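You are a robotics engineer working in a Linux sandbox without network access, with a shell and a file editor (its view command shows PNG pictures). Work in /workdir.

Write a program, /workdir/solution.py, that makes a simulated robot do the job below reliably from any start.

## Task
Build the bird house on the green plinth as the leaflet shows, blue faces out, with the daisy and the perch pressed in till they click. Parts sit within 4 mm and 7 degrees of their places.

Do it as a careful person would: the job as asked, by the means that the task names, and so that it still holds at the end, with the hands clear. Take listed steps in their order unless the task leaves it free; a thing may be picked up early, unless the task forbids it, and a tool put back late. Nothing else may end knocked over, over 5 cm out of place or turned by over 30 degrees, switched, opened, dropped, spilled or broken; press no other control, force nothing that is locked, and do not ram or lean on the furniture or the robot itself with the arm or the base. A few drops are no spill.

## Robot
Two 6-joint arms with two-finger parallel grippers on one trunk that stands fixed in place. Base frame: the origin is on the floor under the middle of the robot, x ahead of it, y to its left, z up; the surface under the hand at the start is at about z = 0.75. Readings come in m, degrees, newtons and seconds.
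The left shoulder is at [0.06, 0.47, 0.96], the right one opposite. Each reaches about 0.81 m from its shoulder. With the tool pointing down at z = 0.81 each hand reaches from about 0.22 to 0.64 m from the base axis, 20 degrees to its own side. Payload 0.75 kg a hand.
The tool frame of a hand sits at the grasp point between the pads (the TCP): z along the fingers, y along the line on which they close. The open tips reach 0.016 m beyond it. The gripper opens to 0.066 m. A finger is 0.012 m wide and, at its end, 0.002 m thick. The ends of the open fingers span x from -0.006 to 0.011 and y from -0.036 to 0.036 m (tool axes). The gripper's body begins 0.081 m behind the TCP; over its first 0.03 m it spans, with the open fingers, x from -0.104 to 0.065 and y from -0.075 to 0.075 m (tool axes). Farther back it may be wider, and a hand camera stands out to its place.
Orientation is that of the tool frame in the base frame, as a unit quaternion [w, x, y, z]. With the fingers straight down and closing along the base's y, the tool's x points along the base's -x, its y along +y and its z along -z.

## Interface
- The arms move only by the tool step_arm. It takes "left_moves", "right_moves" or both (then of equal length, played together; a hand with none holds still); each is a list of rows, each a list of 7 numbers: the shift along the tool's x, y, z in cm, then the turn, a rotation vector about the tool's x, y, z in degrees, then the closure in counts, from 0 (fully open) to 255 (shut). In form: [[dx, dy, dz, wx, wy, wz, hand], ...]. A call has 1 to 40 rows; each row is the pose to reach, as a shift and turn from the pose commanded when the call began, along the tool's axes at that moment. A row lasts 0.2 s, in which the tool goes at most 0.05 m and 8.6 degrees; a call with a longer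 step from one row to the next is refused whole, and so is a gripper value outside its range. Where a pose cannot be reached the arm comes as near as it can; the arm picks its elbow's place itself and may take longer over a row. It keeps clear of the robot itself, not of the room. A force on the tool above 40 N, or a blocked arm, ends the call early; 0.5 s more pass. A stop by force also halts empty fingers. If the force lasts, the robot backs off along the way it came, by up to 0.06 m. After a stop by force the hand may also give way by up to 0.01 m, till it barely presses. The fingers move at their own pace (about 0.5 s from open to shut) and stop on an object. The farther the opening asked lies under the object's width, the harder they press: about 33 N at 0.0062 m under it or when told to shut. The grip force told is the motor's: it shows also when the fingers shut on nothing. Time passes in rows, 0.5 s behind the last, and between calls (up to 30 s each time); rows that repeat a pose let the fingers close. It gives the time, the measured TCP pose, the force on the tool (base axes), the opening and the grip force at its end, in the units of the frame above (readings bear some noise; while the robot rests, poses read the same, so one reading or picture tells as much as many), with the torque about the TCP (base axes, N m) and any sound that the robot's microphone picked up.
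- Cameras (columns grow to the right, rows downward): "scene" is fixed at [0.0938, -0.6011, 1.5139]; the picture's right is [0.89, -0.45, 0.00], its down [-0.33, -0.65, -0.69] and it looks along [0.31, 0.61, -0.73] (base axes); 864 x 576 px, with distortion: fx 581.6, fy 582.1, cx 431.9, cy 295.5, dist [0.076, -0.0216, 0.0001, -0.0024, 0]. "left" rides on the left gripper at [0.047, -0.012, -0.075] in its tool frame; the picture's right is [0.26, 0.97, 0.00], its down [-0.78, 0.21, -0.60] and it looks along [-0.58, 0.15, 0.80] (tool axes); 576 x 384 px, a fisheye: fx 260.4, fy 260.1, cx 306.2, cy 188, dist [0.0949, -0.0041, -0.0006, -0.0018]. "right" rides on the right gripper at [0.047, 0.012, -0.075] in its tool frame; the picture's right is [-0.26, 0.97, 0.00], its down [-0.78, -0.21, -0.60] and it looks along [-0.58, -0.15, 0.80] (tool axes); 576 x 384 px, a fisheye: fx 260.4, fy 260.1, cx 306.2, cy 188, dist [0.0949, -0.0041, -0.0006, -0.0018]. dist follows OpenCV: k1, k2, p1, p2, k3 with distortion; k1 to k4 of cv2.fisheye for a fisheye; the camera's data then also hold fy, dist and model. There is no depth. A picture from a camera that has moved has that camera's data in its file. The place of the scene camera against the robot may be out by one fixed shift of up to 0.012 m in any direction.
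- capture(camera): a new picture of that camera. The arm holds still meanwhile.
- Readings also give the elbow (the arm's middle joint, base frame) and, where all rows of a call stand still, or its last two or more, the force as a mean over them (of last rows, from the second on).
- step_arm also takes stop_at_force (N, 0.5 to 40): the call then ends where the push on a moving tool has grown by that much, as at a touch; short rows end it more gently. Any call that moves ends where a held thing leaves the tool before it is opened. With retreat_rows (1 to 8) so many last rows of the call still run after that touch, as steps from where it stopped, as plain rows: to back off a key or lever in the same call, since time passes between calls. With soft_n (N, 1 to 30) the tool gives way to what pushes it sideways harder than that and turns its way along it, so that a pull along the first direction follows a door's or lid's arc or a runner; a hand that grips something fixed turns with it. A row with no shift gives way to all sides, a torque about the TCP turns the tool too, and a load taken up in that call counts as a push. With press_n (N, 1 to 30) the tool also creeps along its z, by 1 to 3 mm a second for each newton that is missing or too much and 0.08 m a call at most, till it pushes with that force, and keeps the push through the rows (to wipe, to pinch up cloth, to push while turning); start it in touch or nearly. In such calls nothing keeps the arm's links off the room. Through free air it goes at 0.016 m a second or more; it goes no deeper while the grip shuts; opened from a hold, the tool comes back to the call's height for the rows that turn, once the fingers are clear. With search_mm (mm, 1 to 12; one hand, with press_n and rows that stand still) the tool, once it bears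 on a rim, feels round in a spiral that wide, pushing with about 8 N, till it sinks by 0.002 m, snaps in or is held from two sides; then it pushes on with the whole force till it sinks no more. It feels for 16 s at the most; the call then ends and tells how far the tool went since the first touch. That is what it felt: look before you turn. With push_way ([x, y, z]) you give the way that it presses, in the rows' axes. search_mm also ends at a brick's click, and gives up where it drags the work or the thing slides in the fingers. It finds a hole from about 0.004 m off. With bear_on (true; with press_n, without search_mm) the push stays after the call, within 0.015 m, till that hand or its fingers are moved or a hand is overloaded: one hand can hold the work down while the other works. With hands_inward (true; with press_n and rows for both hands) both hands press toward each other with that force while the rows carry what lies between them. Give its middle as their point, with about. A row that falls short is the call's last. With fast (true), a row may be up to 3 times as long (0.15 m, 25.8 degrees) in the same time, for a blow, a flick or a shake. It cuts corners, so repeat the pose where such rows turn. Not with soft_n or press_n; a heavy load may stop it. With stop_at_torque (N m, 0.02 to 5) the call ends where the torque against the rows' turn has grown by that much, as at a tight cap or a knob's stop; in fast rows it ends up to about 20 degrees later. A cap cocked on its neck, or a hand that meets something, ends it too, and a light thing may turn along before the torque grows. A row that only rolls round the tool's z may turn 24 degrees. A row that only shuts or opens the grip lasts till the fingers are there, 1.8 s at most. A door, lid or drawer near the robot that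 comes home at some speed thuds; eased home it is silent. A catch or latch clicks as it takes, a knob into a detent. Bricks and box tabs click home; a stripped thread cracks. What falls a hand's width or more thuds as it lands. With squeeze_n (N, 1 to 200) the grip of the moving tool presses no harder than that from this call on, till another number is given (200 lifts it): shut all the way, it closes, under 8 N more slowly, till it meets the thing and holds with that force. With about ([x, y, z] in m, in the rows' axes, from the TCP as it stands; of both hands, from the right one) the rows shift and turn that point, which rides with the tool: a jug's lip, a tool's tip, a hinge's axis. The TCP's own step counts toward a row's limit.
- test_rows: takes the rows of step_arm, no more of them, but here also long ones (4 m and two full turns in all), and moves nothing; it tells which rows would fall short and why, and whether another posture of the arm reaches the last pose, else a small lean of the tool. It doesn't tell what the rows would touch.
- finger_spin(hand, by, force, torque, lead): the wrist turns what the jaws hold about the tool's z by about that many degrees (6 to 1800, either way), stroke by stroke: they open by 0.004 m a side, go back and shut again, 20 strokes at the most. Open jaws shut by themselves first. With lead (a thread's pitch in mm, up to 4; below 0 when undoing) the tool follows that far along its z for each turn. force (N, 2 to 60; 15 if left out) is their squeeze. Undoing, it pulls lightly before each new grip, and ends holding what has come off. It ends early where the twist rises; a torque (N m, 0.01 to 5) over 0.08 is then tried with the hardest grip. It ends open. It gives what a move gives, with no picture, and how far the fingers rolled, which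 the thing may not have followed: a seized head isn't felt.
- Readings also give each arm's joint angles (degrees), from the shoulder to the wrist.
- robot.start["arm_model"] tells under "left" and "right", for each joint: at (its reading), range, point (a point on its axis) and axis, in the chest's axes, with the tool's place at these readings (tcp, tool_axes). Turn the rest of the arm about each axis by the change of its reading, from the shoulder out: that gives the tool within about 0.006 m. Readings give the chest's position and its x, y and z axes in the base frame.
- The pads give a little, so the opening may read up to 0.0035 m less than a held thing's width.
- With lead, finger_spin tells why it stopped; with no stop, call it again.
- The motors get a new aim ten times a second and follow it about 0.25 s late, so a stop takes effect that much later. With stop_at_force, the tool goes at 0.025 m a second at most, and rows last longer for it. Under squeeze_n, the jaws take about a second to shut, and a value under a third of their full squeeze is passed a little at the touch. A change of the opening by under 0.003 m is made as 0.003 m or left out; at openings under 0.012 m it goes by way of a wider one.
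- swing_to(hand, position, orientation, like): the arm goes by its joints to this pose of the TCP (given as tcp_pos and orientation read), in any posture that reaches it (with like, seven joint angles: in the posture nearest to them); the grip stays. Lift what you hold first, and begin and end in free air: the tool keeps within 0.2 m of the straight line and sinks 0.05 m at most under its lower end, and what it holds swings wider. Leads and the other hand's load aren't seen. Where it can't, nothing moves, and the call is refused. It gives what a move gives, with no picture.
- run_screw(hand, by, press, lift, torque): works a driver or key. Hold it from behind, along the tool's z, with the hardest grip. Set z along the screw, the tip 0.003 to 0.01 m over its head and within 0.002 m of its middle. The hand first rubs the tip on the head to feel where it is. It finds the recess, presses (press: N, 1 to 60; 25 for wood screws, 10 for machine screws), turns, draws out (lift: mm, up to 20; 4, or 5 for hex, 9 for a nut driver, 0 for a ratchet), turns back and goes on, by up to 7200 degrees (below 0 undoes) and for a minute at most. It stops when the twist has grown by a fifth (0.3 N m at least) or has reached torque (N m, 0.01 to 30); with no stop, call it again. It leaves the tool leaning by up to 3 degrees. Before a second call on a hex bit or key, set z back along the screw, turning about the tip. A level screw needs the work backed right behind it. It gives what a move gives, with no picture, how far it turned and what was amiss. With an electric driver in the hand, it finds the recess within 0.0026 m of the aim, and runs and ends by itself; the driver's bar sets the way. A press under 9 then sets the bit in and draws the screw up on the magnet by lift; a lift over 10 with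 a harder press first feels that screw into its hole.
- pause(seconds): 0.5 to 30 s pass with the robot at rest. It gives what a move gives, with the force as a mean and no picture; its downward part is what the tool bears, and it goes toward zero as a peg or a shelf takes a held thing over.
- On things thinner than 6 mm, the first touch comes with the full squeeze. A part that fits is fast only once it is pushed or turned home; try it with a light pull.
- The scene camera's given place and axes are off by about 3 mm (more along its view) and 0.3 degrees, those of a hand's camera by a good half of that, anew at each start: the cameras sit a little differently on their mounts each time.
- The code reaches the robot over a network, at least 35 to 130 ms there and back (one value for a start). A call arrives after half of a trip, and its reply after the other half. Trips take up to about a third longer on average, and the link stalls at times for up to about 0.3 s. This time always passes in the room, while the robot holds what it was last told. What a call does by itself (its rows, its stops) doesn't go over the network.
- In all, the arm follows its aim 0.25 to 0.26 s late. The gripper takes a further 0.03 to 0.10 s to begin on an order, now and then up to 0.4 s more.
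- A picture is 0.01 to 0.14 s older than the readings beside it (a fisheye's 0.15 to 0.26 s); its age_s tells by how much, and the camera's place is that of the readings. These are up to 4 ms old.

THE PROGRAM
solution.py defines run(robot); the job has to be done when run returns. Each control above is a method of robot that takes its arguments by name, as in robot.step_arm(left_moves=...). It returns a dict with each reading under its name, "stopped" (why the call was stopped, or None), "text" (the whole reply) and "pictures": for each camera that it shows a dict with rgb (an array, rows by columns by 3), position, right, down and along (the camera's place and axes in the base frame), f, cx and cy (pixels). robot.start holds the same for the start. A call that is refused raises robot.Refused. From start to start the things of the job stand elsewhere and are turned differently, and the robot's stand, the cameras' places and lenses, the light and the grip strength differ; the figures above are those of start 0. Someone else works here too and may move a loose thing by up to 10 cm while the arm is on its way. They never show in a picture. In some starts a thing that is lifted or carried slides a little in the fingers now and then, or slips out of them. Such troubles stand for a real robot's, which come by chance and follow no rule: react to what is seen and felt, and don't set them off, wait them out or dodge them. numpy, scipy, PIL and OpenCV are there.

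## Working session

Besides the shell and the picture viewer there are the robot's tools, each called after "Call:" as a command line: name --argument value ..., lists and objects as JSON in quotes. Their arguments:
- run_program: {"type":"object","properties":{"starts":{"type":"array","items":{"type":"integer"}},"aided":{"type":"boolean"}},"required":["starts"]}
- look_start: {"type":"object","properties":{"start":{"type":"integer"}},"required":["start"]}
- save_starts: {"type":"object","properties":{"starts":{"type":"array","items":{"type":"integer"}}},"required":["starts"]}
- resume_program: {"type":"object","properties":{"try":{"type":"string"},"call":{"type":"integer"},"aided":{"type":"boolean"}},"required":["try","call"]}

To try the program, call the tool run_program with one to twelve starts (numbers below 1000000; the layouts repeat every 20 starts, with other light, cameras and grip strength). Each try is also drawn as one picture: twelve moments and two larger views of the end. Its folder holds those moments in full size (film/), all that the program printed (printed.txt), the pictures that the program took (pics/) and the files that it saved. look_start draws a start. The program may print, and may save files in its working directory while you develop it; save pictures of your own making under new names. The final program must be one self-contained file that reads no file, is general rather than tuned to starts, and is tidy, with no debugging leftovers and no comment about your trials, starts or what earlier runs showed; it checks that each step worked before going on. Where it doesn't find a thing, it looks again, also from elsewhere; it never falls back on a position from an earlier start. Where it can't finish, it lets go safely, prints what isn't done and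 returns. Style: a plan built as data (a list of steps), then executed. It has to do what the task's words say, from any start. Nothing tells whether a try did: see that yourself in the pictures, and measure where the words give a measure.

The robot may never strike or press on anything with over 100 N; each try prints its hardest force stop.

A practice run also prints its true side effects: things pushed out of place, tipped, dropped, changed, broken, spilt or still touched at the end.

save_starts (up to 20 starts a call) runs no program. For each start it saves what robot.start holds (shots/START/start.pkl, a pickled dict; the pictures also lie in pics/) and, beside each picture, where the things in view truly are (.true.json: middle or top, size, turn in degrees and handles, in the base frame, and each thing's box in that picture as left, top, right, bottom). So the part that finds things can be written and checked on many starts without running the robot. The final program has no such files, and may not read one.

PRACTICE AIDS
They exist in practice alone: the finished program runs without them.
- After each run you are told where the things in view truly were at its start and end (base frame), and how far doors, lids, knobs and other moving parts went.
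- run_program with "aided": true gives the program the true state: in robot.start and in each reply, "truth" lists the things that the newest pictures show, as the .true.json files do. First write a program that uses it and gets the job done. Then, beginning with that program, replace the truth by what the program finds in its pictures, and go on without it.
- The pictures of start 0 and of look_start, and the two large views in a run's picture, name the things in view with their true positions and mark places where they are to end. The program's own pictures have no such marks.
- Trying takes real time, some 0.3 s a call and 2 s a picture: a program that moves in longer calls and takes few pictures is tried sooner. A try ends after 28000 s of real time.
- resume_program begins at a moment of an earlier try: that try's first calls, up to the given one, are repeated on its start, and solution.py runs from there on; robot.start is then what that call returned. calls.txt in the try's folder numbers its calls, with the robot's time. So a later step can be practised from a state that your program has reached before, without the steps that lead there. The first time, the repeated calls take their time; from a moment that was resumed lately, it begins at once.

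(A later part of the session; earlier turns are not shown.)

```bash
cd /workdir && cat src/00_head.py src/10_geometry.py src/20_shapes.py
```

```text
"""Builds the bird house on the green plinth.

Edge models of the parts are fitted to the hand cameras' pictures. One Kalman filter holds where
everything is, along with the arms' errors. Grasps, hand-overs and paths are planned against the
same models. The job itself is the list PLAN at the end of the file. Lengths are in metres, except
in the drawings of the parts, which are in millimetres.
"""
from contextlib import suppress
from copy import copy
from dataclasses import dataclass, replace
from itertools import permutations, product

import cv2
import numpy as np
from scipy.spatial import ConvexHull
from scipy.spatial.transform import Rotation

DEG = np.pi / 180
MM = 1e-3
X, Y, Z = np.eye(3)
SAME = np.eye(4)
TABLE_HEIGHT = 0.75


class Trouble(Exception):
    """A step did not work out."""


class Missing(Trouble):
    """A thing does not show where it was thought to be."""

    def __init__(self, thing):
        super().__init__(f"the {thing.kind} is not where it was")
        self.thing = thing
# ---------------------------------------------------------------------------------------- geometry
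# Poses are 4 x 4 matrices, twists are (shift, rotation vector). Both may come in stacks.

def pose(rotation=np.eye(3), place=(0, 0, 0)):
    rotation, place = np.asarray(rotation), np.asarray(place)
    out = np.zeros(np.broadcast_shapes(rotation.shape[:-2], place.shape[:-1]) + (4, 4))
    out[..., :3, :3], out[..., :3, 3], out[..., 3, 3] = rotation, place, 1
    return out


def shift(place):
    return pose(place=place)


def turn(axis, angle=1.0, about=None):
    vector = np.asarray(axis) * np.asarray(angle, float)[..., None]
    matrix = Rotation.from_rotvec(vector.reshape(-1, 3)).as_matrix()
    out = pose(matrix.reshape(vector.shape + (3,)))
    return out if about is None else shift(about) @ out @ shift(-np.asarray(about))


def inverse(T):
    back = np.swapaxes(T[..., :3, :3], -1, -2)
    return pose(back, -(back @ T[..., :3, 3:])[..., 0])


def carry(T, points):
    return points @ np.swapaxes(T[..., :3, :3], -1, -2) + T[..., None, :3, 3]


def motion(twists):
    return shift(twists[..., :3]) @ turn(twists[..., 3:])


def twist(T):
    vector = Rotation.from_matrix(T[..., :3, :3].reshape(-1, 3, 3)).as_rotvec()
    return np.concatenate([T[..., :3, 3], vector.reshape(T.shape[:-2] + (3,))], -1)


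def adjoint(T):
    R = T[:3, :3]
    return np.block([[R, np.cross(T[:3, 3], R.T).T], [np.zeros((3, 3)), R]])


def length(vectors):
    return np.linalg.norm(vectors, axis=-1)


def unit(vectors):
    return vectors / (length(vectors)[..., None] + 1e-12)


def apart(A, B, point=(0, 0, 0)):
    """How far a point of a body moves from pose A to pose B, and by what angle the body turns."""
    step = twist(shift(-np.asarray(point)) @ inverse(A) @ B @ shift(point))
    return length(step[..., :3]), length(step[..., 3:])


def between(A, B, steps):
    """The poses on the straight way from A to B, without A."""
    return A @ motion(np.linspace(0, 1, steps + 1)[1:, None] * twist(inverse(A) @ B))


def heading(T):
    return np.arctan2(T[1, 0], T[0, 0])


def wrapped(angle):
    return (angle + np.pi) % (2 * np.pi) - np.pi
# ------------------------------------------------------------------------------------------ shapes

GREEN, BLUE, RED, YELLOW, WHITE, WOOD, BLACK = range(7)
SHARP, ROUNDED, STRIPE = range(3)
UPRIGHT = turn(X, 90 * DEG)


def rectangle(x, y, width, height):
    return np.array([[-1, -1], [1, -1], [1, 1], [-1, 1]]) * [width / 2, height / 2] + [x, y]


def arc(x, y, radius, degrees):
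    angles = np.asarray(degrees) * DEG
    return np.c_[np.cos(angles), np.sin(angles)] * radius + [x, y]


def circle(x, y, radius, corners=20):
    return arc(x, y, radius, np.arange(corners) * 360 / corners)


def mirrored(half):
    """A whole outline from its right half, which is given from the bottom up."""
    return np.array(half + [(-x, y) for x, y in half[::-1] if x], float)


def level(outline, z):
    return np.c_[outline, np.full(len(outline), float(z))]


class Shape:
    """A rigid thing: edges and coloured spots to see it by, convex solids to keep clear of."""

    def __init__(self, spacing=8):
        self.spacing, self.round = spacing, False
        self.edges, self.spots, self.solids, self.skin = [], [], [], []

    def edge(self, frame, a, b, normal_1, normal_2, kind=SHARP):
        R = frame[:3, :3]
        self.edges.append((*carry(frame, np.array([a, b])), R @ normal_1, R @ normal_2, kind))

    def spot(self, frame, points, normal, colour):
        self.spots += [(p, frame[:3, :3] @ normal, colour) for p in carry(frame, points)]

    def solid(self, corners):
        hull = ConvexHull(corners)
        self.solids.append(np.unique(hull.equations.round(5), axis=0) * [1, 1, 1, MM])
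        for face in hull.points[hull.simplices]:
            n = int(length(face - np.roll(face, 1, 0)).max() / self.spacing * 2) + 1
            self.skin += [np.array([i, j, n - i - j]) @ face / n
                          for i in range(n + 1) for j in range(n + 1 - i)]
        self.skin = list(hull.points[hull.vertices]) + self.skin
        return self

    def block(self, outline, z0, z1, frame=SAME):
        return self.solid(carry(frame, np.r_[level(outline, z0), level(outline, z1)]))

    def prism(self, outline, z0, z1, colour, frame=SAME, top=None, pieces=None, sockets=(),
              holes=(), stripes=(), kind=SHARP):
        """An outline drawn out from z0 to z1. Pieces are convex outlines that fill it."""
        outline = np.array(outline, float)
        sides = np.roll(outline, -1, 0) - outline
        normals = unit(level(sides[:, ::-1] * [1, -1], 0))
        for i, (a, side) in enumerate(zip(outline, sides)):
            self.edge(frame, [*a, z1], [*(a + side), z1], Z, normals[i])
            self.edge(frame, [*a, z0], [*(a + side), z0], -Z, normals[i])
            if np.cross(normals[i - 1], normals[i])[2] > 0:
                self.edge(frame, [*a, z0], [*a, z1], normals[i - 1], normals[i], kind)
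            for u, z in product(self.stations(0, length(side)), self.stations(z0, z1)):
                self.spot(frame, level([a + unit(side) * u], z), normals[i], colour)
        for z, normal, paint, cuts in ((z1, Z, colour if top is None else top, [*sockets, *holes]),
                                       (z0, -Z, colour, holes)):
            for cut in cuts:
                for a, b in zip(cut, np.roll(cut, -1, 0)):
                    self.edge(frame, [*a, z], [*b, z], normal, normal)
            grid = product(*(self.stations(*span) for span in zip(outline.min(0), outline.max(0))))
            inner = [p for p in grid if cv2.pointPolygonTest(np.float32(outline), p, True) > 1.5
                     and all(cv2.pointPolygonTest(np.float32(c), p, True) < -2 for c in cuts)]
            self.spot(frame, level(np.reshape(inner, (-1, 2)), z), normal, paint)
        for a, b in stripes:
            self.edge(frame, [*a, z1], [*b, z1], Z, Z, STRIPE)
        for piece in [outline] if pieces is None else pieces:
            self.block(piece, z0, z1, frame)
        return self

    def lathe(self, profile, colour, corners=16):
        """A profile of (radius, height) pairs, from the bottom up, turned about z."""
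        profile, self.round = np.array(profile, float), True
        sides = np.diff(profile, axis=0)
        normals = unit(np.c_[sides[:, 1], 0 * sides[:, 1], -sides[:, 0]])
        points = np.insert(profile, 1, 0, axis=1)
        ahead, half = (turn(Z, k * np.pi / corners)[:3, :3] for k in (2, 1))
        for frame, k in product(turn(Z, np.arange(corners) * 2 * np.pi / corners), range(len(sides))):
            if sides[k, 1]:
                self.edge(frame, points[k], points[k + 1], half.T @ normals[k], half @ normals[k], ROUNDED)
                for u in self.stations(0, length(sides[k])):
                    self.spot(frame, points[k] + unit(points[[k + 1]] - points[k]) * u, normals[k], colour)
            if k and normals[k - 1] @ (points[k + 1] - points[k]) < 0:
                self.edge(frame, points[k], ahead @ points[k], half @ normals[k - 1], half @ normals[k], ROUNDED)
        return self

    def stations(self, start, end):
        count = max(1, round((end - start) / self.spacing))
        return start + (np.arange(count) + 0.5) * (end - start) / count

    def done(self):
        """Turns the drawing into arrays in metres."""
        if self.edges:
            a, b, self.normal_1, self.normal_2, self.kind = map(np.array, zip(*self.edges))
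            self.start, self.end = a * MM, b * MM
            spots, normals, colours = map(np.array, zip(*self.spots))
            bare = self.distance((spots + normals) * MM) > -0.5 * MM
            self.spots, self.spot_normals, self.colours = spots[bare] * MM, normals[bare], colours[bare]
            self.size = length(np.ptp(self.spots, axis=0)) / 2
        skin = np.array(self.skin)
        first = np.unique(np.round(skin / self.spacing), axis=0, return_index=True)[1]
        self.skin = skin[np.union1d(first, ConvexHull(skin).vertices)] * MM
        self.middle = (self.skin.min(0) + self.skin.max(0)) / 2
        self.radius = length(self.skin - self.middle).max()
        return self

    def joined(self, members):
        """This shape together with others, which are (shape, pose) pairs."""
        whole, members = copy(self), [(self, SAME), *members]
        for name in ("start", "end", "spots", "skin"):
            setattr(whole, name, np.concatenate([carry(T, getattr(s, name)) for s, T in members]))
        for name in ("normal_1", "normal_2", "spot_normals"):
            setattr(whole, name, np.concatenate([getattr(s, name) @ T[:3, :3].T for s, T in members]))
        for name in ("kind", "colours"):
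            setattr(whole, name, np.concatenate([getattr(s, name) for s, _ in members]))
        whole.solids = [planes @ inverse(T) for s, T in members for planes in s.solids]
        whole.radius = length(whole.skin - whole.middle).max()
        return whole

    def distance(self, points):
        """No more than the distance of points from the shape; below zero inside it."""
        return np.min([(points @ s[:, :3].T + s[:, 3]).max(-1) for s in self.solids], axis=0)

    def depth(self, origin, rays, grown=0.0):
        """At what multiple of each ray the shape is met first."""
        nearest = np.full(len(rays), np.inf)
        for planes in self.solids:
            height, slope = planes[:, :3] @ origin + planes[:, 3] - grown, rays @ planes[:, :3].T
            at = -height / np.where(slope == 0, 1e-12, slope)
            enter = np.where(slope < 0, at, 0).max(1)
            leave = np.where(slope < 0, np.inf, at).min(1)
            nearest = np.where(np.maximum(enter, 0) < leave, np.minimum(nearest, enter), nearest)
        return nearest


SOCKETS = [(-50, 65), (50, 65), (-50, -35), (50, -35)]
SLOTS = [(-56, -71), (56, -71)]
POST_RACK = [(40, -40), (40, 40), (105, -40), (105, 40)]
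PANEL_RACK = [(-80, -72), (-80, -24), (-80, 24), (-80, 72)]
FENCE_RACK = [(100, 5.5), (100, 58.5)]


def draw_post():
    outline = [(-11, -11), (11, -11), (11, -3.6), (6, -3.6), (6, 3.6), (11, 3.6), (11, 11),
               (3.6, 11), (3.6, 6), (-3.6, 6), (-3.6, 11), (-11, 11)]
    pieces = [rectangle(-2.5, -2.5, 17, 17), rectangle(0, -7.3, 22, 7.4),
              rectangle(-7.3, 0, 7.4, 22), rectangle(7.3, 7.3, 7.4, 7.4)]
    return Shape().prism(outline, 0, 115, WHITE, pieces=pieces)


def draw_wall():
    outline = mirrored([(40, 0), (43, 3), (43, 92), (40, 95)])
    stripes = [((x, 2), (x, 93)) for x in (-26, -8.7, 8.7, 26)]
    return Shape().prism(outline, -3, 3, WOOD, UPRIGHT, top=BLUE, stripes=stripes)


def draw_gable(holes, stripes):
    outline = mirrored([(43, 0), (43, 95), (61, 95), (0, 156)])
    pieces = [rectangle(0, 50, 86, 100), mirrored([(61, 95), (0, 156)])]
    return Shape().prism(outline, -3, 3, WOOD, UPRIGHT, top=BLUE, pieces=pieces, holes=holes,
                         stripes=[((x, 2), (x, 150 - abs(x))) for x in stripes])


def draw_fence():
    outline = mirrored([(30, 0), (30, 52), (24, 58), (18, 52), (18, 45), (14, 45), (14, 52),
                        (8, 58), (2, 52), (2, 45)])
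    picket = mirrored([(6, 0), (6, 52), (0, 58)])
    pieces = [rectangle(0, 22.5, 60, 45)] + [picket + [x, 0] for x in (-24, -8, 8, 24)]
    return Shape(6).prism(outline, -3, 3, WHITE, UPRIGHT, pieces=pieces,
                          holes=[rectangle(x, 31.5, 4, 15) for x in (-16, 0, 16)])


def draw_daisy():
    petals, bore = circle(0, 0, 19, 8), [circle(0, 0, 10.3)]
    outline = np.concatenate([arc(*petal, 8.1, 45 * i + np.linspace(-80, 80, 8)) for i, petal in enumerate(petals)])
    pieces = [petals] + [circle(*petal, 8, 8) for petal in petals]
    shape = Shape(5).prism(outline, 5, 17, YELLOW, pieces=pieces, holes=bore, kind=ROUNDED)
    return shape.prism(circle(0, 0, 13), 0, 5, YELLOW, holes=bore, kind=ROUNDED)


def draw_perch():
    profile = [(0, 0), (4, 0), (4, 5), (7.5, 5), (7.5, 8), (5.6, 9.5), (5.6, 36), (8, 40), (8, 45), (5, 49), (0, 49)]
    shape = Shape(5).lathe(profile, WHITE)
    for radius, z0, z1 in ((4, 0, 5), (7.5, 5, 8.5), (5.6, 8.5, 36)):
        shape.block(circle(0, 0, radius, 8), z0, z1)
    return shape.solid(np.concatenate([level(circle(0, 0, r, 8), z) for r, z in profile[6:]]))


def draw_roof():
    slope = np.array([(74.5, 0.5), (78, 4), (0, 82), (0, 75)])
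    shape = Shape(10).prism(mirrored([(0, 75), (74.5, 0.5), (78, 4), (0, 82)]), -74, 74, RED, UPRIGHT,
                            pieces=[slope, slope * [-1, 1]])
    return shape.prism(rectangle(0, 88, 14, 24), -76, 76, WHITE, UPRIGHT)


def draw_boards():
    left = Shape(20).prism(rectangle(0, 0, 300, 210), 0, 9, WOOD)
    left.prism(rectangle(-80, 0, 110, 176), 9, 31, WOOD).prism(rectangle(72.5, 0, 109, 124), 9, 27, WOOD)
    right = Shape(20).prism(rectangle(0, 0, 300, 210), 0, 9, WOOD).prism(rectangle(100, 31, 76, 86), 9, 23, WOOD)
    right.prism(rectangle(120, -66, 28, 28), 9, 21, WOOD, sockets=[circle(120, -66, 4.6, 12)])
    return left, right


def draw_plinth():
    sockets = [rectangle(*at, 22.3, 22.3) for at in SOCKETS] + [rectangle(*at, 60.4, 6.4) for at in SLOTS]
    return Shape(14).prism(rectangle(0, 0, 190, 170), 0, 26, GREEN, sockets=sockets)


def draw_leaflet():
    leaflet = Shape(30).prism(rectangle(0, 148.5, 420, 297), -3, 0, WHITE, shift(-96 * Y) @ turn(X, 63 * DEG))
    return leaflet.solid(np.array([(x, y, z) for x in (-210, 210) for y, z in ((-104, 0), (96, 0), (38, 258))]))


def draw_lamp():
    """The lamp is known by its display and its two keys."""
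    def rounded(width, depth, radius):
        corners = rectangle(0, 0, width - 2 * radius, depth - 2 * radius)
        return np.concatenate([arc(*at, radius, 90 * i + np.array([180, 210, 240, 270])) for i, at in enumerate(corners)])

    marks = [rectangle(0, -8, 30, 16), circle(-15, -43, 9.3, 12), circle(15, -43, 9.3, 12)]
    lamp = Shape(30).solid(np.r_[level(rounded(224, 196, 45), 0), level(rounded(216, 192, 45), 70),
                                 level(rounded(184, 170, 35), 99)])
    for mark in marks:
        for a, b in zip(mark, np.roll(mark, -1, 0)):
            lamp.edge(SAME, [*a, 99], [*b, 99], Z, Z)
        lamp.spot(SAME, level(0.3 * mark.mean(0) + 0.7 * mark, 99), Z, BLACK)
    lamp.spot(SAME, level(circle(0, -30, 45, 24), 99), Z, WHITE)
    return lamp


SHAPES = {name: shape.done() for name, shape in {
    "plinth": draw_plinth(),
    "post": draw_post(),
    "wall": draw_wall(),
    "plain gable": draw_gable([], (-26, -8.7, 8.7, 26)),
    "drilled gable": draw_gable([circle(0, 70, 13.7), circle(0, 25, 4.4, 12)], (-26, 26)),
    "fence": draw_fence(),
    "daisy": draw_daisy(),
    "perch": draw_perch(),
    "roof": draw_roof(),
    "leaflet": draw_leaflet(),
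    "lamp": draw_lamp(),
    **dict(zip(("left board", "right board"), draw_boards())),
}.items()}
```

```bash
cd /workdir && cat src/30_vision.py src/40_belief.py src/50_linkage.py
```

```text
# ------------------------------------------------------------------------------------------ vision

# Each paint's mean and spread of (log red/green, log blue/green), under neutral light.
PAINTS = {GREEN: (-0.10, -0.43, 0.08, 0.16), BLUE: (-0.09, 0.0, 0.08, 0.10), RED: (0.50, -0.20, 0.14, 0.10),
          YELLOW: (0.20, -1.05, 0.10, 0.32), WHITE: (0.08, -0.13, 0.07, 0.10), WOOD: (0.22, -0.35, 0.08, 0.12)}
TABLE_HUE = (0.10, -0.21)
TONES = np.float32([[0.33, 0.33, 0.33], [0.9, -0.9, 0], [0.45, 0.45, -0.9]])
IMAGE_CIRCLE = 298


def camera_reading(picture):
    u, _, v = np.linalg.svd(np.c_[picture["right"], picture["down"], picture["along"]])
    return pose(u @ v, picture["position"])


@dataclass
class Match:
    """A shape fitted to a picture: its pose before the camera, and how well the picture bears it out."""
    pose: np.ndarray
    information: np.ndarray
    gradient: np.ndarray
    edges: int
    edge_share: float
    colour_share: float
    score: float

    @property
    def good(self):
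        return self.edges >= 15 and self.edge_share > 0.5 and self.colour_share > max(0.2, min(0.4, 1.05 - self.edge_share))


class View:
    """One picture of a hand's fisheye camera. All poses here are in the camera's frame.

    The cast is the light's hue. If it is not known, the picture is taken to be mostly table top.
    """

    def __init__(self, picture, cast=None):
        self.picture, self.rgb = picture, picture["rgb"].astype(np.float32)
        self.size = np.array(self.rgb.shape[1::-1])
        self.focal = np.array([picture["f"], picture["fy"]])
        self.centre = np.array([picture["cx"], picture["cy"]])
        self.lens = np.array(picture["dist"], float)
        self.tones = self.rgb @ TONES.T
        logs = np.log(cv2.GaussianBlur(self.rgb, (0, 0), 1) + 4)
        self.hues = logs[..., [0, 2]] - logs[..., [1]]
        lit = (self.rgb.min(-1) > 80) & (self.rgb.max(-1) < 253)
        self.cast = cast = np.median(self.hues[lit], axis=0) - TABLE_HUE if cast is None else cast
        self.paints = np.array([np.exp(-0.5 * (((self.hues - cast - p[:2]) / p[2:]) ** 2).sum(-1) / 2.5)
                                for p in map(np.array, PAINTS.values())]) * (self.rgb.max(-1) > 55)
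        self.paints = np.r_[self.paints, [np.clip(1.6 - self.rgb.max(-1) / 150, 0, 1)]]
        self.slopes = None

    def project(self, points):
        radius = np.hypot(points[..., 0], points[..., 1]) + 1e-9
        angle = np.minimum(np.arctan2(radius, points[..., 2]), 1.5)
        bent = angle * np.polyval([*self.lens[::-1], 1], angle * angle)
        return points[..., :2] * (bent / radius)[..., None] * self.focal + self.centre

    def rays(self, pixels):
        plane = (pixels - self.centre) / self.focal
        angles = np.linspace(0, 1.5, 300)
        angle = np.interp(length(plane), angles * np.polyval([*self.lens[::-1], 1], angles ** 2), angles)
        return np.concatenate([unit(plane) * np.sin(angle)[..., None], np.cos(angle)[..., None]], -1)

    def shows(self, pixels):
        framed = ((pixels > 3) & (pixels < self.size - 4)).all(-1)
        return framed & (length(pixels - self.centre) < IMAGE_CIRCLE)

    def cells(self, pixels):
        u, v = np.moveaxis(np.clip(np.rint(pixels).astype(int), 0, self.size - 1), -1, 0)
        return v, u

    def visible(self, points, screens):
        """Which points show in the picture. Screens are (shape, pose, growth) of what may hide them."""
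        clear = self.shows(self.project(points))
        for shape, M, grown in screens:
            local = inverse(M)
            which = np.nonzero(clear)[0]
            rays, middle = points[which], carry(M, shape.middle[None])[0]
            nearest = rays * np.clip(rays @ middle / (rays * rays).sum(1), 0, 1)[:, None]
            which = which[length(nearest - middle) < shape.radius + grown]
            if len(which):
                clear[which] = shape.depth(local[:3, 3], points[which] @ local[:3, :3].T, grown) > 1
        return clear

    def outline(self, shape, M, screens, gap=4):
        """Points on the visible edges, `gap` pixels apart, and the edges that they lie on."""
        toward = unit(inverse(M)[:3, 3] - (shape.start + shape.end) / 2)
        facing_1, facing_2 = (shape.normal_1 * toward).sum(1), (shape.normal_2 * toward).sum(1)
        rim = (facing_1 > 0) != (facing_2 > 0)
        crease = (np.minimum(facing_1, facing_2) > 0.12) & (shape.kind != ROUNDED)
        span = length(self.project(carry(M, shape.start)) - self.project(carry(M, shape.end))).clip(0, 600)
        counts = np.diff(np.floor(np.cumsum(span * (rim | crease)) / gap), prepend=0).astype(int)
        edges = np.repeat(np.arange(len(counts)), counts)
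        part = (np.arange(len(edges)) - (np.cumsum(counts) - counts)[edges] + 0.5) / counts[edges]
        points = shape.start[edges] + (shape.end - shape.start)[edges] * part[:, None]
        seen = self.visible(carry(M, points), screens + [(shape, M, -0.3 * MM)])
        return points[seen], edges[seen]

    def patches(self, shape, M, screens):
        """The visible spots' pixels and paints."""
        front = (unit(inverse(M)[:3, 3] - shape.spots) * shape.spot_normals).sum(1) > 0.2
        points = carry(M, shape.spots[front])
        seen = self.visible(points, screens + [(shape, M, -0.3 * MM)])
        return self.cells(self.project(points[seen])), shape.colours[front][seen]

    def offsets(self, pixels, normals, stripe, reach):
        """How far along its normal each point lies from the likeliest edge, and that edge's weight."""
        steps = np.arange(-np.ceil(reach) - 2, np.ceil(reach) + 2.1, 0.5)
        profile = 0
        for side in (-1.3, 0, 1.3):
            grid = (pixels + side * normals[:, ::-1] * [1, -1])[:, None] + steps[:, None] * normals[:, None]
            profile = profile + cv2.remap(self.tones, np.float32(grid), None, cv2.INTER_LINEAR,
                                          borderMode=cv2.BORDER_REPLICATE) / 3
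        slope = length(profile[:, 5:-1] + profile[:, 4:-2] - profile[:, 2:-4] - profile[:, 1:-5]) / 2
        groove = profile[:, :-6, 0] + profile[:, 6:, 0] - 2 * profile[:, 3:-3, 0]
        strength = np.where(stripe[:, None], groove, slope)
        before, here, after, steps = strength[:, :-2], strength[:, 1:-1], strength[:, 2:], steps[4:-4]
        peaks = (here > before) & (here >= after) & (here > 5)
        liking = peaks * np.minimum(here, 25) * np.exp(-(steps / reach) ** 2)
        best = np.arange(len(pixels)), liking.argmax(1)
        bend = np.minimum(before[best] - 2 * here[best] + after[best], -1e-6)
        offset = steps[best[1]] + 0.25 * (before[best] - after[best]) / bend
        return offset * peaks[best], np.minimum(here[best] / 20, 1) * peaks[best]

    def fit(self, shape, M, expected, covariance, screens, reaches, gap=4):
        """Moves a shape from pose M onto the picture's edges, weighing what was expected of it."""
        prior = np.linalg.inv(covariance)
        for reach in reaches:
            points, edges = self.outline(shape, M, screens, gap)
            if len(points) < 8:
                return Match(M, 0 * prior, np.zeros(6), len(points), 0, 0, 0)
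            pixels = self.project(carry(M, points))
            moves = np.stack([self.project(carry(M, points + 1e-5 * e)) - pixels for e in (X, Y, Z)], -1) / 1e-5
            along = unit((moves @ (shape.end - shape.start)[edges, :, None])[..., 0])
            normals = along[:, ::-1] * [1, -1]
            across = (normals[:, None] @ moves)[:, 0]
            rows = np.c_[across, np.cross(points, across) * [1, 1, not shape.round]]
            offset, weight = self.offsets(pixels, normals, shape.kind[edges] == STRIPE, reach)
            shared = 0.15 ** 2 + (0.08 * MM * length(across)) ** 2
            alike = len(edges) / 2 if shape.size < 0.04 else np.bincount(edges)[edges]
            weight = weight / (0.35 ** 2 + alike * shared)
            astray, step = twist(inverse(expected) @ M), np.zeros(6)
            for tolerance in reach * np.array([0.8, 0.4, 0.25, 0.25]):
                trust = weight / (1 + ((offset - rows @ step) / tolerance) ** 2) ** 2
                information, gradient = rows.T @ (rows * trust[:, None]), rows.T @ (trust * offset)
                step = np.linalg.solve(information + prior, gradient - prior @ astray)
            M = M @ motion(step)
        hits = (weight > 0) * np.exp(-((offset - rows @ step) / 1.1) ** 4)
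        share = np.average(hits, weights=np.bincount(edges)[edges] ** -0.5)
        cells, colours = self.patches(shape, M, screens)
        colour = self.paints[(colours, *cells)].mean() if len(colours) >= 3 else 0.5
        astray = twist(inverse(expected) @ M)
        score = (share + 0.6 * colour - 0.75) * np.sqrt(len(hits)) - 0.03 * astray @ prior @ astray
        return Match(M, information, gradient - information @ step, len(hits), share, colour, score)

    def depth_map(self, screens):
        """The distance to the nearest screen, for every fourth pixel."""
        grid = np.stack(np.meshgrid(*(np.arange(2, n, 4.0) for n in self.size)), -1)
        rays = self.rays(grid).reshape(-1, 3)
        depth = np.where(self.shows(grid).ravel(), np.inf, 0)
        for shape, M, grown in screens:
            local, middle = inverse(M), carry(M, shape.middle[None])[0]
            near = length(rays * np.maximum(rays @ middle, 0)[:, None] - middle) < shape.radius + grown
            met = shape.depth(local[:3, 3], rays[near] @ local[:3, :3].T, grown)
            depth[near] = np.minimum(depth[near], met)
        return depth.reshape(grid.shape[:2])

    def edge_maps(self):
        """For eight directions, how plainly an edge runs across that direction near each pixel."""
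        if self.slopes is None:
            smooth = cv2.GaussianBlur(self.tones, (0, 0), 1)
            dx, dy = cv2.Sobel(smooth, -1, 1, 0) / 4, cv2.Sobel(smooth, -1, 0, 1) / 4
            slopes = np.array([length(dx * c + dy * s) for c, s in np.float32(circle(0, 0, 1, 16)[:8])])
            top = slopes.max(0) + 1e-3
            self.slopes = np.array([cv2.GaussianBlur((s / top) ** 6 * np.minimum(top / 15, 1), (0, 0), 1.5)
                                    for s in slopes])
            self.slopes -= 0.5 * self.slopes.mean(0)
        return self.slopes

    def rate(self, shape, poses, depth, spots, marks):
        """A quick score for each of many poses, from so many of the spots and edges that face the camera."""
        eyes = inverse(poses)[:, :3, 3]

        def facing(points, normals):
            return eyes @ normals.T > (points * normals).sum(1)

        def drawn(weights, count):
            total = np.cumsum(weights + 1e-9).reshape(weights.shape)
            aims = total[:, -1:] - (weights + 1e-9).sum(1, keepdims=True) * (np.arange(count) + 0.5) / count
            return np.searchsorted(total.ravel(), aims) % weights.shape[1]

        def look_up(points):
            points = carry(poses, points).astype(np.float32)
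            pixels = self.project(points)
            v, u = self.cells(pixels)
            return pixels, (v, u), self.shows(pixels) & (length(points) < depth[v // 4, u // 4] + 4 * MM)

        some = np.random.default_rng(0).permutation(len(shape.spots))[:4 * spots]
        pick = some[drawn(facing(shape.spots[some], shape.spot_normals[some]), spots)]
        _, cells, seen = look_up(shape.spots[pick])
        score = np.where(seen, self.paints[(shape.colours[pick], *cells)], 0.4).mean(1)
        if not marks:
            return score
        spans = shape.end - shape.start
        one, two = facing(shape.start, shape.normal_1), facing(shape.start, shape.normal_2)
        pick = drawn(((one != two) + 0.5 * (one & two & (shape.kind == SHARP))) * np.sqrt(length(spans)), marks)
        points = shape.start[pick] + spans[pick] * (np.arange(marks)[:, None] * 0.618 % 0.8 + 0.1)
        pixels, cells, seen = look_up(points)
        along = look_up(points + 3e-4 * unit(spans)[pick])[0] - pixels
        direction = np.rint(np.arctan2(along[..., 0], -along[..., 1]) * 8 / np.pi).astype(int) % 8
        return 0.6 * score + 1.5 * np.where(seen, self.edge_maps()[(direction, *cells)], 0.1).mean(1)


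def shortlist(shape, poses, sights, count, gap, scatter=None):
    """The best few of many poses, a gap apart from one another. A sight is (view, base in camera, screens).

    Scatter takes poses and gives others near them, by which the best ones are bettered.
    """
    depths = [view.depth_map(screens) for view, _, screens in sights]

    def scores(poses, *effort):
        return np.concatenate([sum(view.rate(shape, eye @ chunk, depth, *effort) for (view, eye, _), depth in zip(sights, depths))
                               for chunk in np.array_split(poses, len(poses) // 2000 + 1)])

    while len(poses) > 2500:
        marks = min(60, 800000 // len(poses))
        ranking = np.argsort(-scores(poses, max(6, marks // 2), marks * (marks >= 8)))
        poses = poses[ranking[:min(70000, len(poses) // 5)]]
    poses = poses[np.argsort(-scores(poses, 40, 80))]
    corners = carry(poses, shape.middle + 0.6 * shape.size * np.r_[np.eye(3), -np.eye(3)])
    chosen = []
    while len(poses) and len(chosen) < count:
        chosen.append(poses[0])
        other = length(corners - corners[0]).max(1) > gap
        poses, corners = poses[other], corners[other]
    chosen = np.array(chosen)
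    for _ in range(2 if scatter else 0):
        near = np.concatenate([chosen[:, None], scatter(np.repeat(chosen, 60, 0)).reshape(-1, 60, 4, 4)], 1)
        chosen = near[np.arange(len(near)), scores(near.reshape(-1, 4, 4), 24, 60).reshape(len(near), -1).argmax(1)]
    return chosen
# -------------------------------------------------------------------------------------- estimation

def spread(shifts, turns):
    """Six standard deviations, from millimetres and degrees."""
    return np.r_[np.broadcast_to(shifts, 3) * MM, np.broadcast_to(turns, 3) * DEG]


class Belief:
    """A Kalman filter over the errors of all members. Each member keeps its own mean."""

    def __init__(self):
        self.covariance = np.zeros((0, 0))
        self.members = []

    def enlist(self, member, deviations):
        start = len(self.covariance)
        self.covariance = np.pad(self.covariance, (0, len(deviations)))
        self.covariance[start:, start:] = np.diag(np.square(deviations))
        self.members.append(member)
        return slice(start, len(self.covariance))

    def relation(self, eye, thing):
        """A thing's pose as seen from another, that pose's Jacobian and its covariance."""
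        T = thing.pose()
        rows = adjoint(inverse(T)) @ (thing.jacobian() - eye.jacobian())
        return inverse(eye.pose()) @ T, rows, rows @ self.covariance @ rows.T

    def update(self, eye, thing, measured, information, gradient=np.zeros(6)):
        total = np.zeros(len(self.covariance))
        for _ in range(5):
            expected, rows, covariance = self.relation(eye, thing)
            gain = self.covariance @ rows.T @ np.linalg.inv(np.eye(6) + information @ covariance)
            error = twist(inverse(measured) @ expected) - rows @ total
            step = gain @ (gradient - information @ error) - total
            total += step
            for member in self.members:
                member.correct(step[member.index])
            if np.abs(step).max() < 2e-3:
                break
        self.covariance -= gain @ information @ rows @ self.covariance
        self.covariance = (self.covariance + self.covariance.T) / 2


class Frame:
    """A pose that is estimated against its parent, or against the robot's base if it has none."""

    def __init__(self, belief, parent=None, local=SAME, deviations=np.zeros(6)):
        self.belief, self.parent, self.local = belief, parent, local
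        self.index = belief.enlist(self, deviations)

    def pose(self):
        return self.parent.pose() @ self.local if self.parent else self.local

    def jacobian(self):
        rows = self.parent.jacobian() if self.parent else np.zeros((6, len(self.belief.covariance)))
        rows[:, self.index] += adjoint(self.pose())
        return rows

    def correct(self, step):
        self.local = self.local @ motion(step)

    def fade(self, kept):
        self.belief.covariance[self.index] *= kept
        self.belief.covariance[:, self.index] *= kept

    def loosen(self, deviations, axes=None):
        """Allows for an unseen move, along and about the given axes or else its own."""
        into = np.eye(6) if axes is None else adjoint(inverse(self.pose()) @ axes)
        self.belief.covariance[self.index, self.index] += into * np.square(deviations) @ into.T

    def put(self, parent, T, deviations, axes=None):
        """Starts afresh at pose T in the base frame."""
        self.parent, self.local = parent, inverse(parent.pose()) @ T if parent else T
        self.fade(0)
        self.loosen(deviations, axes)
# ------------------------------------------------------------------------------ the arms' geometry

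UPPER_ARM, FOREARM, HAND = np.array([0.05955, 0, 0.3]), 0.3, 0.1997
JOINT_AXES = np.array([Z, Y, Y, Z, Y, Z])
JOINT_PLACES = np.array([0 * Z, 0 * Z, UPPER_ARM, FOREARM * Z, 0 * Z, HAND * Z])
# The working range keeps off the joints' stops, the stretched elbow and the straight wrist.
LOWEST = np.array([-100, -80, 32, -150, 14, -166]) * DEG
HIGHEST = np.array([100, 62, 165, 150, 119, 166]) * DEG
WIDEST = 0.066


def draw_finger(side):
    """A finger in the tool's frame, with its pad in the plane y = 0."""
    blade = [(16, 0, 8, 0, 2), (6, -5, 11, 0.8, 6.5), (-42, -23, 21, 6, 26), (-56, -24, 21, 7.5, 26)]
    root = [(-37, 0, 22, 5.5, 24), (-46, -24, 29, 6.5, 26), (-56, -24, 27, 7.5, 26), (-74, -20, 21, 7.5, 26)]
    finger = Shape(5)
    for sections in (blade, root):
        finger.solid(np.array([(x, side * y, z) for z, *xy in sections for x, y in product(xy[:2], xy[2:])]))
    return finger.done()


def draw_palm(side):
    palm = Shape(12).block(rectangle(0, 0, 42, 152), -100, -78).block(rectangle(-12, 0, 52, 44), -138, -86)
    return palm.block(rectangle(-70, 0, 68, 44), -143, -104).block(rectangle(44, 15 * side, 44, 24), -95, -71).done()


FINGERS = draw_finger(1), draw_finger(-1)
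WRIST = Shape(18).block(rectangle(0, 0, 58, 58), -22, 66).done()
LOWER_LINK = Shape(22).block(rectangle(0, 0, 60, 64), -30, 300).done()
UPPER_LINK = Shape(30).block(rectangle(15, 0, 100, 80), -100, 330).done()


class Linkage:
    """An arm's kinematics, and how its joints truly stand for what they read."""

    def __init__(self, belief, shoulder):
        self.belief, self.shoulder = belief, np.array(shoulder)
        self.palm = draw_palm(-np.sign(shoulder[1]))
        self.read = np.zeros(6)
        self.errors = np.zeros(12)
        self.index = belief.enlist(self, np.r_[np.full(6, 2.0), 0, 0.1, 0.1, 0.3, 0.3, 0] * DEG)

    def links(self, joints):
        """The frame after each joint; the last is the tool's."""
        T, frames = shift(self.shoulder), []
        for i, (axis, place) in enumerate(zip(JOINT_AXES, JOINT_PLACES)):
            T = T @ shift(place) @ turn(axis, joints[..., i])
            frames.append(T)
        return frames

    def tool(self, joints):
        return self.links(joints)[-1]

    def solve(self, T):
        """The joint angles for tool poses, NaN where the wrist is out of reach."""
        x, y, z = np.moveaxis(T[..., :3, 3] - HAND * T[..., :3, 2] - self.shoulder, -1, 0)
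        upper, kink = length(UPPER_ARM), np.arctan2(UPPER_ARM[0], UPPER_ARM[2])
        cosine = (x * x + y * y + z * z - upper ** 2 - FOREARM ** 2) / (2 * upper * FOREARM)
        bend = np.arccos(np.clip(cosine, -1, 1))
        waist = np.arctan2(y, x)
        lift = np.arctan2(np.hypot(x, y), z) - np.arctan2(FOREARM * np.sin(bend), upper + FOREARM * np.cos(bend))
        W = turn(Y, -lift - bend) @ turn(Z, -waist) @ T
        joints = np.stack([waist, lift - kink, bend + kink, np.arctan2(W[..., 1, 2], W[..., 0, 2]),
                           np.arccos(W[..., 2, 2].clip(-1, 1)), np.arctan2(W[..., 2, 1], -W[..., 2, 0])], -1)
        return np.where((np.abs(cosine) < 1)[..., None], joints, np.nan)

    def screws(self, joints):
        """The twist about the base frame's origin that each joint gives, in columns."""
        return np.array([adjoint(T)[:, 3:] @ axis for T, axis in zip(self.links(joints), JOINT_AXES)]).T

    def weight(self, joints):
        """The torque that the arm's weight puts on each joint."""
        frames, torques = self.links(joints), np.zeros(np.shape(joints))
        for link, place, newtons in ((1, UPPER_ARM / 2, 8), (2, FOREARM * Z / 2, 8), (5, -0.11 * Z, 9)):
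            centre = carry(frames[link], place[None])[..., 0, :]
            for i, T in enumerate(frames[:link + 1]):
                torques[..., i] += (np.cross(centre - T[..., :3, 3], -newtons * Z) * (T[..., :3, :3] @ JOINT_AXES[i])).sum(-1)
        return torques

    def excess(self, joints):
        """How far the joints stand beyond their readings: each has an offset, and bends under weight."""
        return self.errors[:6] + self.errors[6:] * self.weight(joints)

    def note(self, T):
        self.read = self.solve(T)
        self.effects = np.c_[np.eye(6), np.diag(self.weight(self.read))]

    def joints(self):
        return self.read + self.effects @ self.errors

    def pose(self):
        return self.tool(self.joints())

    def jacobian(self):
        rows = np.zeros((6, len(self.belief.covariance)))
        rows[:, self.index] = self.screws(self.joints()) @ self.effects
        return rows

    def correct(self, step):
        self.errors = self.errors + step

    def hand_pieces(self, T, opening):
        return [(self.palm, T)] + [(finger, T @ shift(np.multiply.outer(side * opening / 2, Y)))
                                   for finger, side in zip(FINGERS, (1, -1))]

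    def pieces(self, joints, opening):
        """The arm's shapes with their poses."""
        frames = self.links(joints)
        return self.hand_pieces(frames[5], opening) + [
            (WRIST, frames[4]), (LOWER_LINK, frames[2]), (UPPER_LINK, frames[1])]
```

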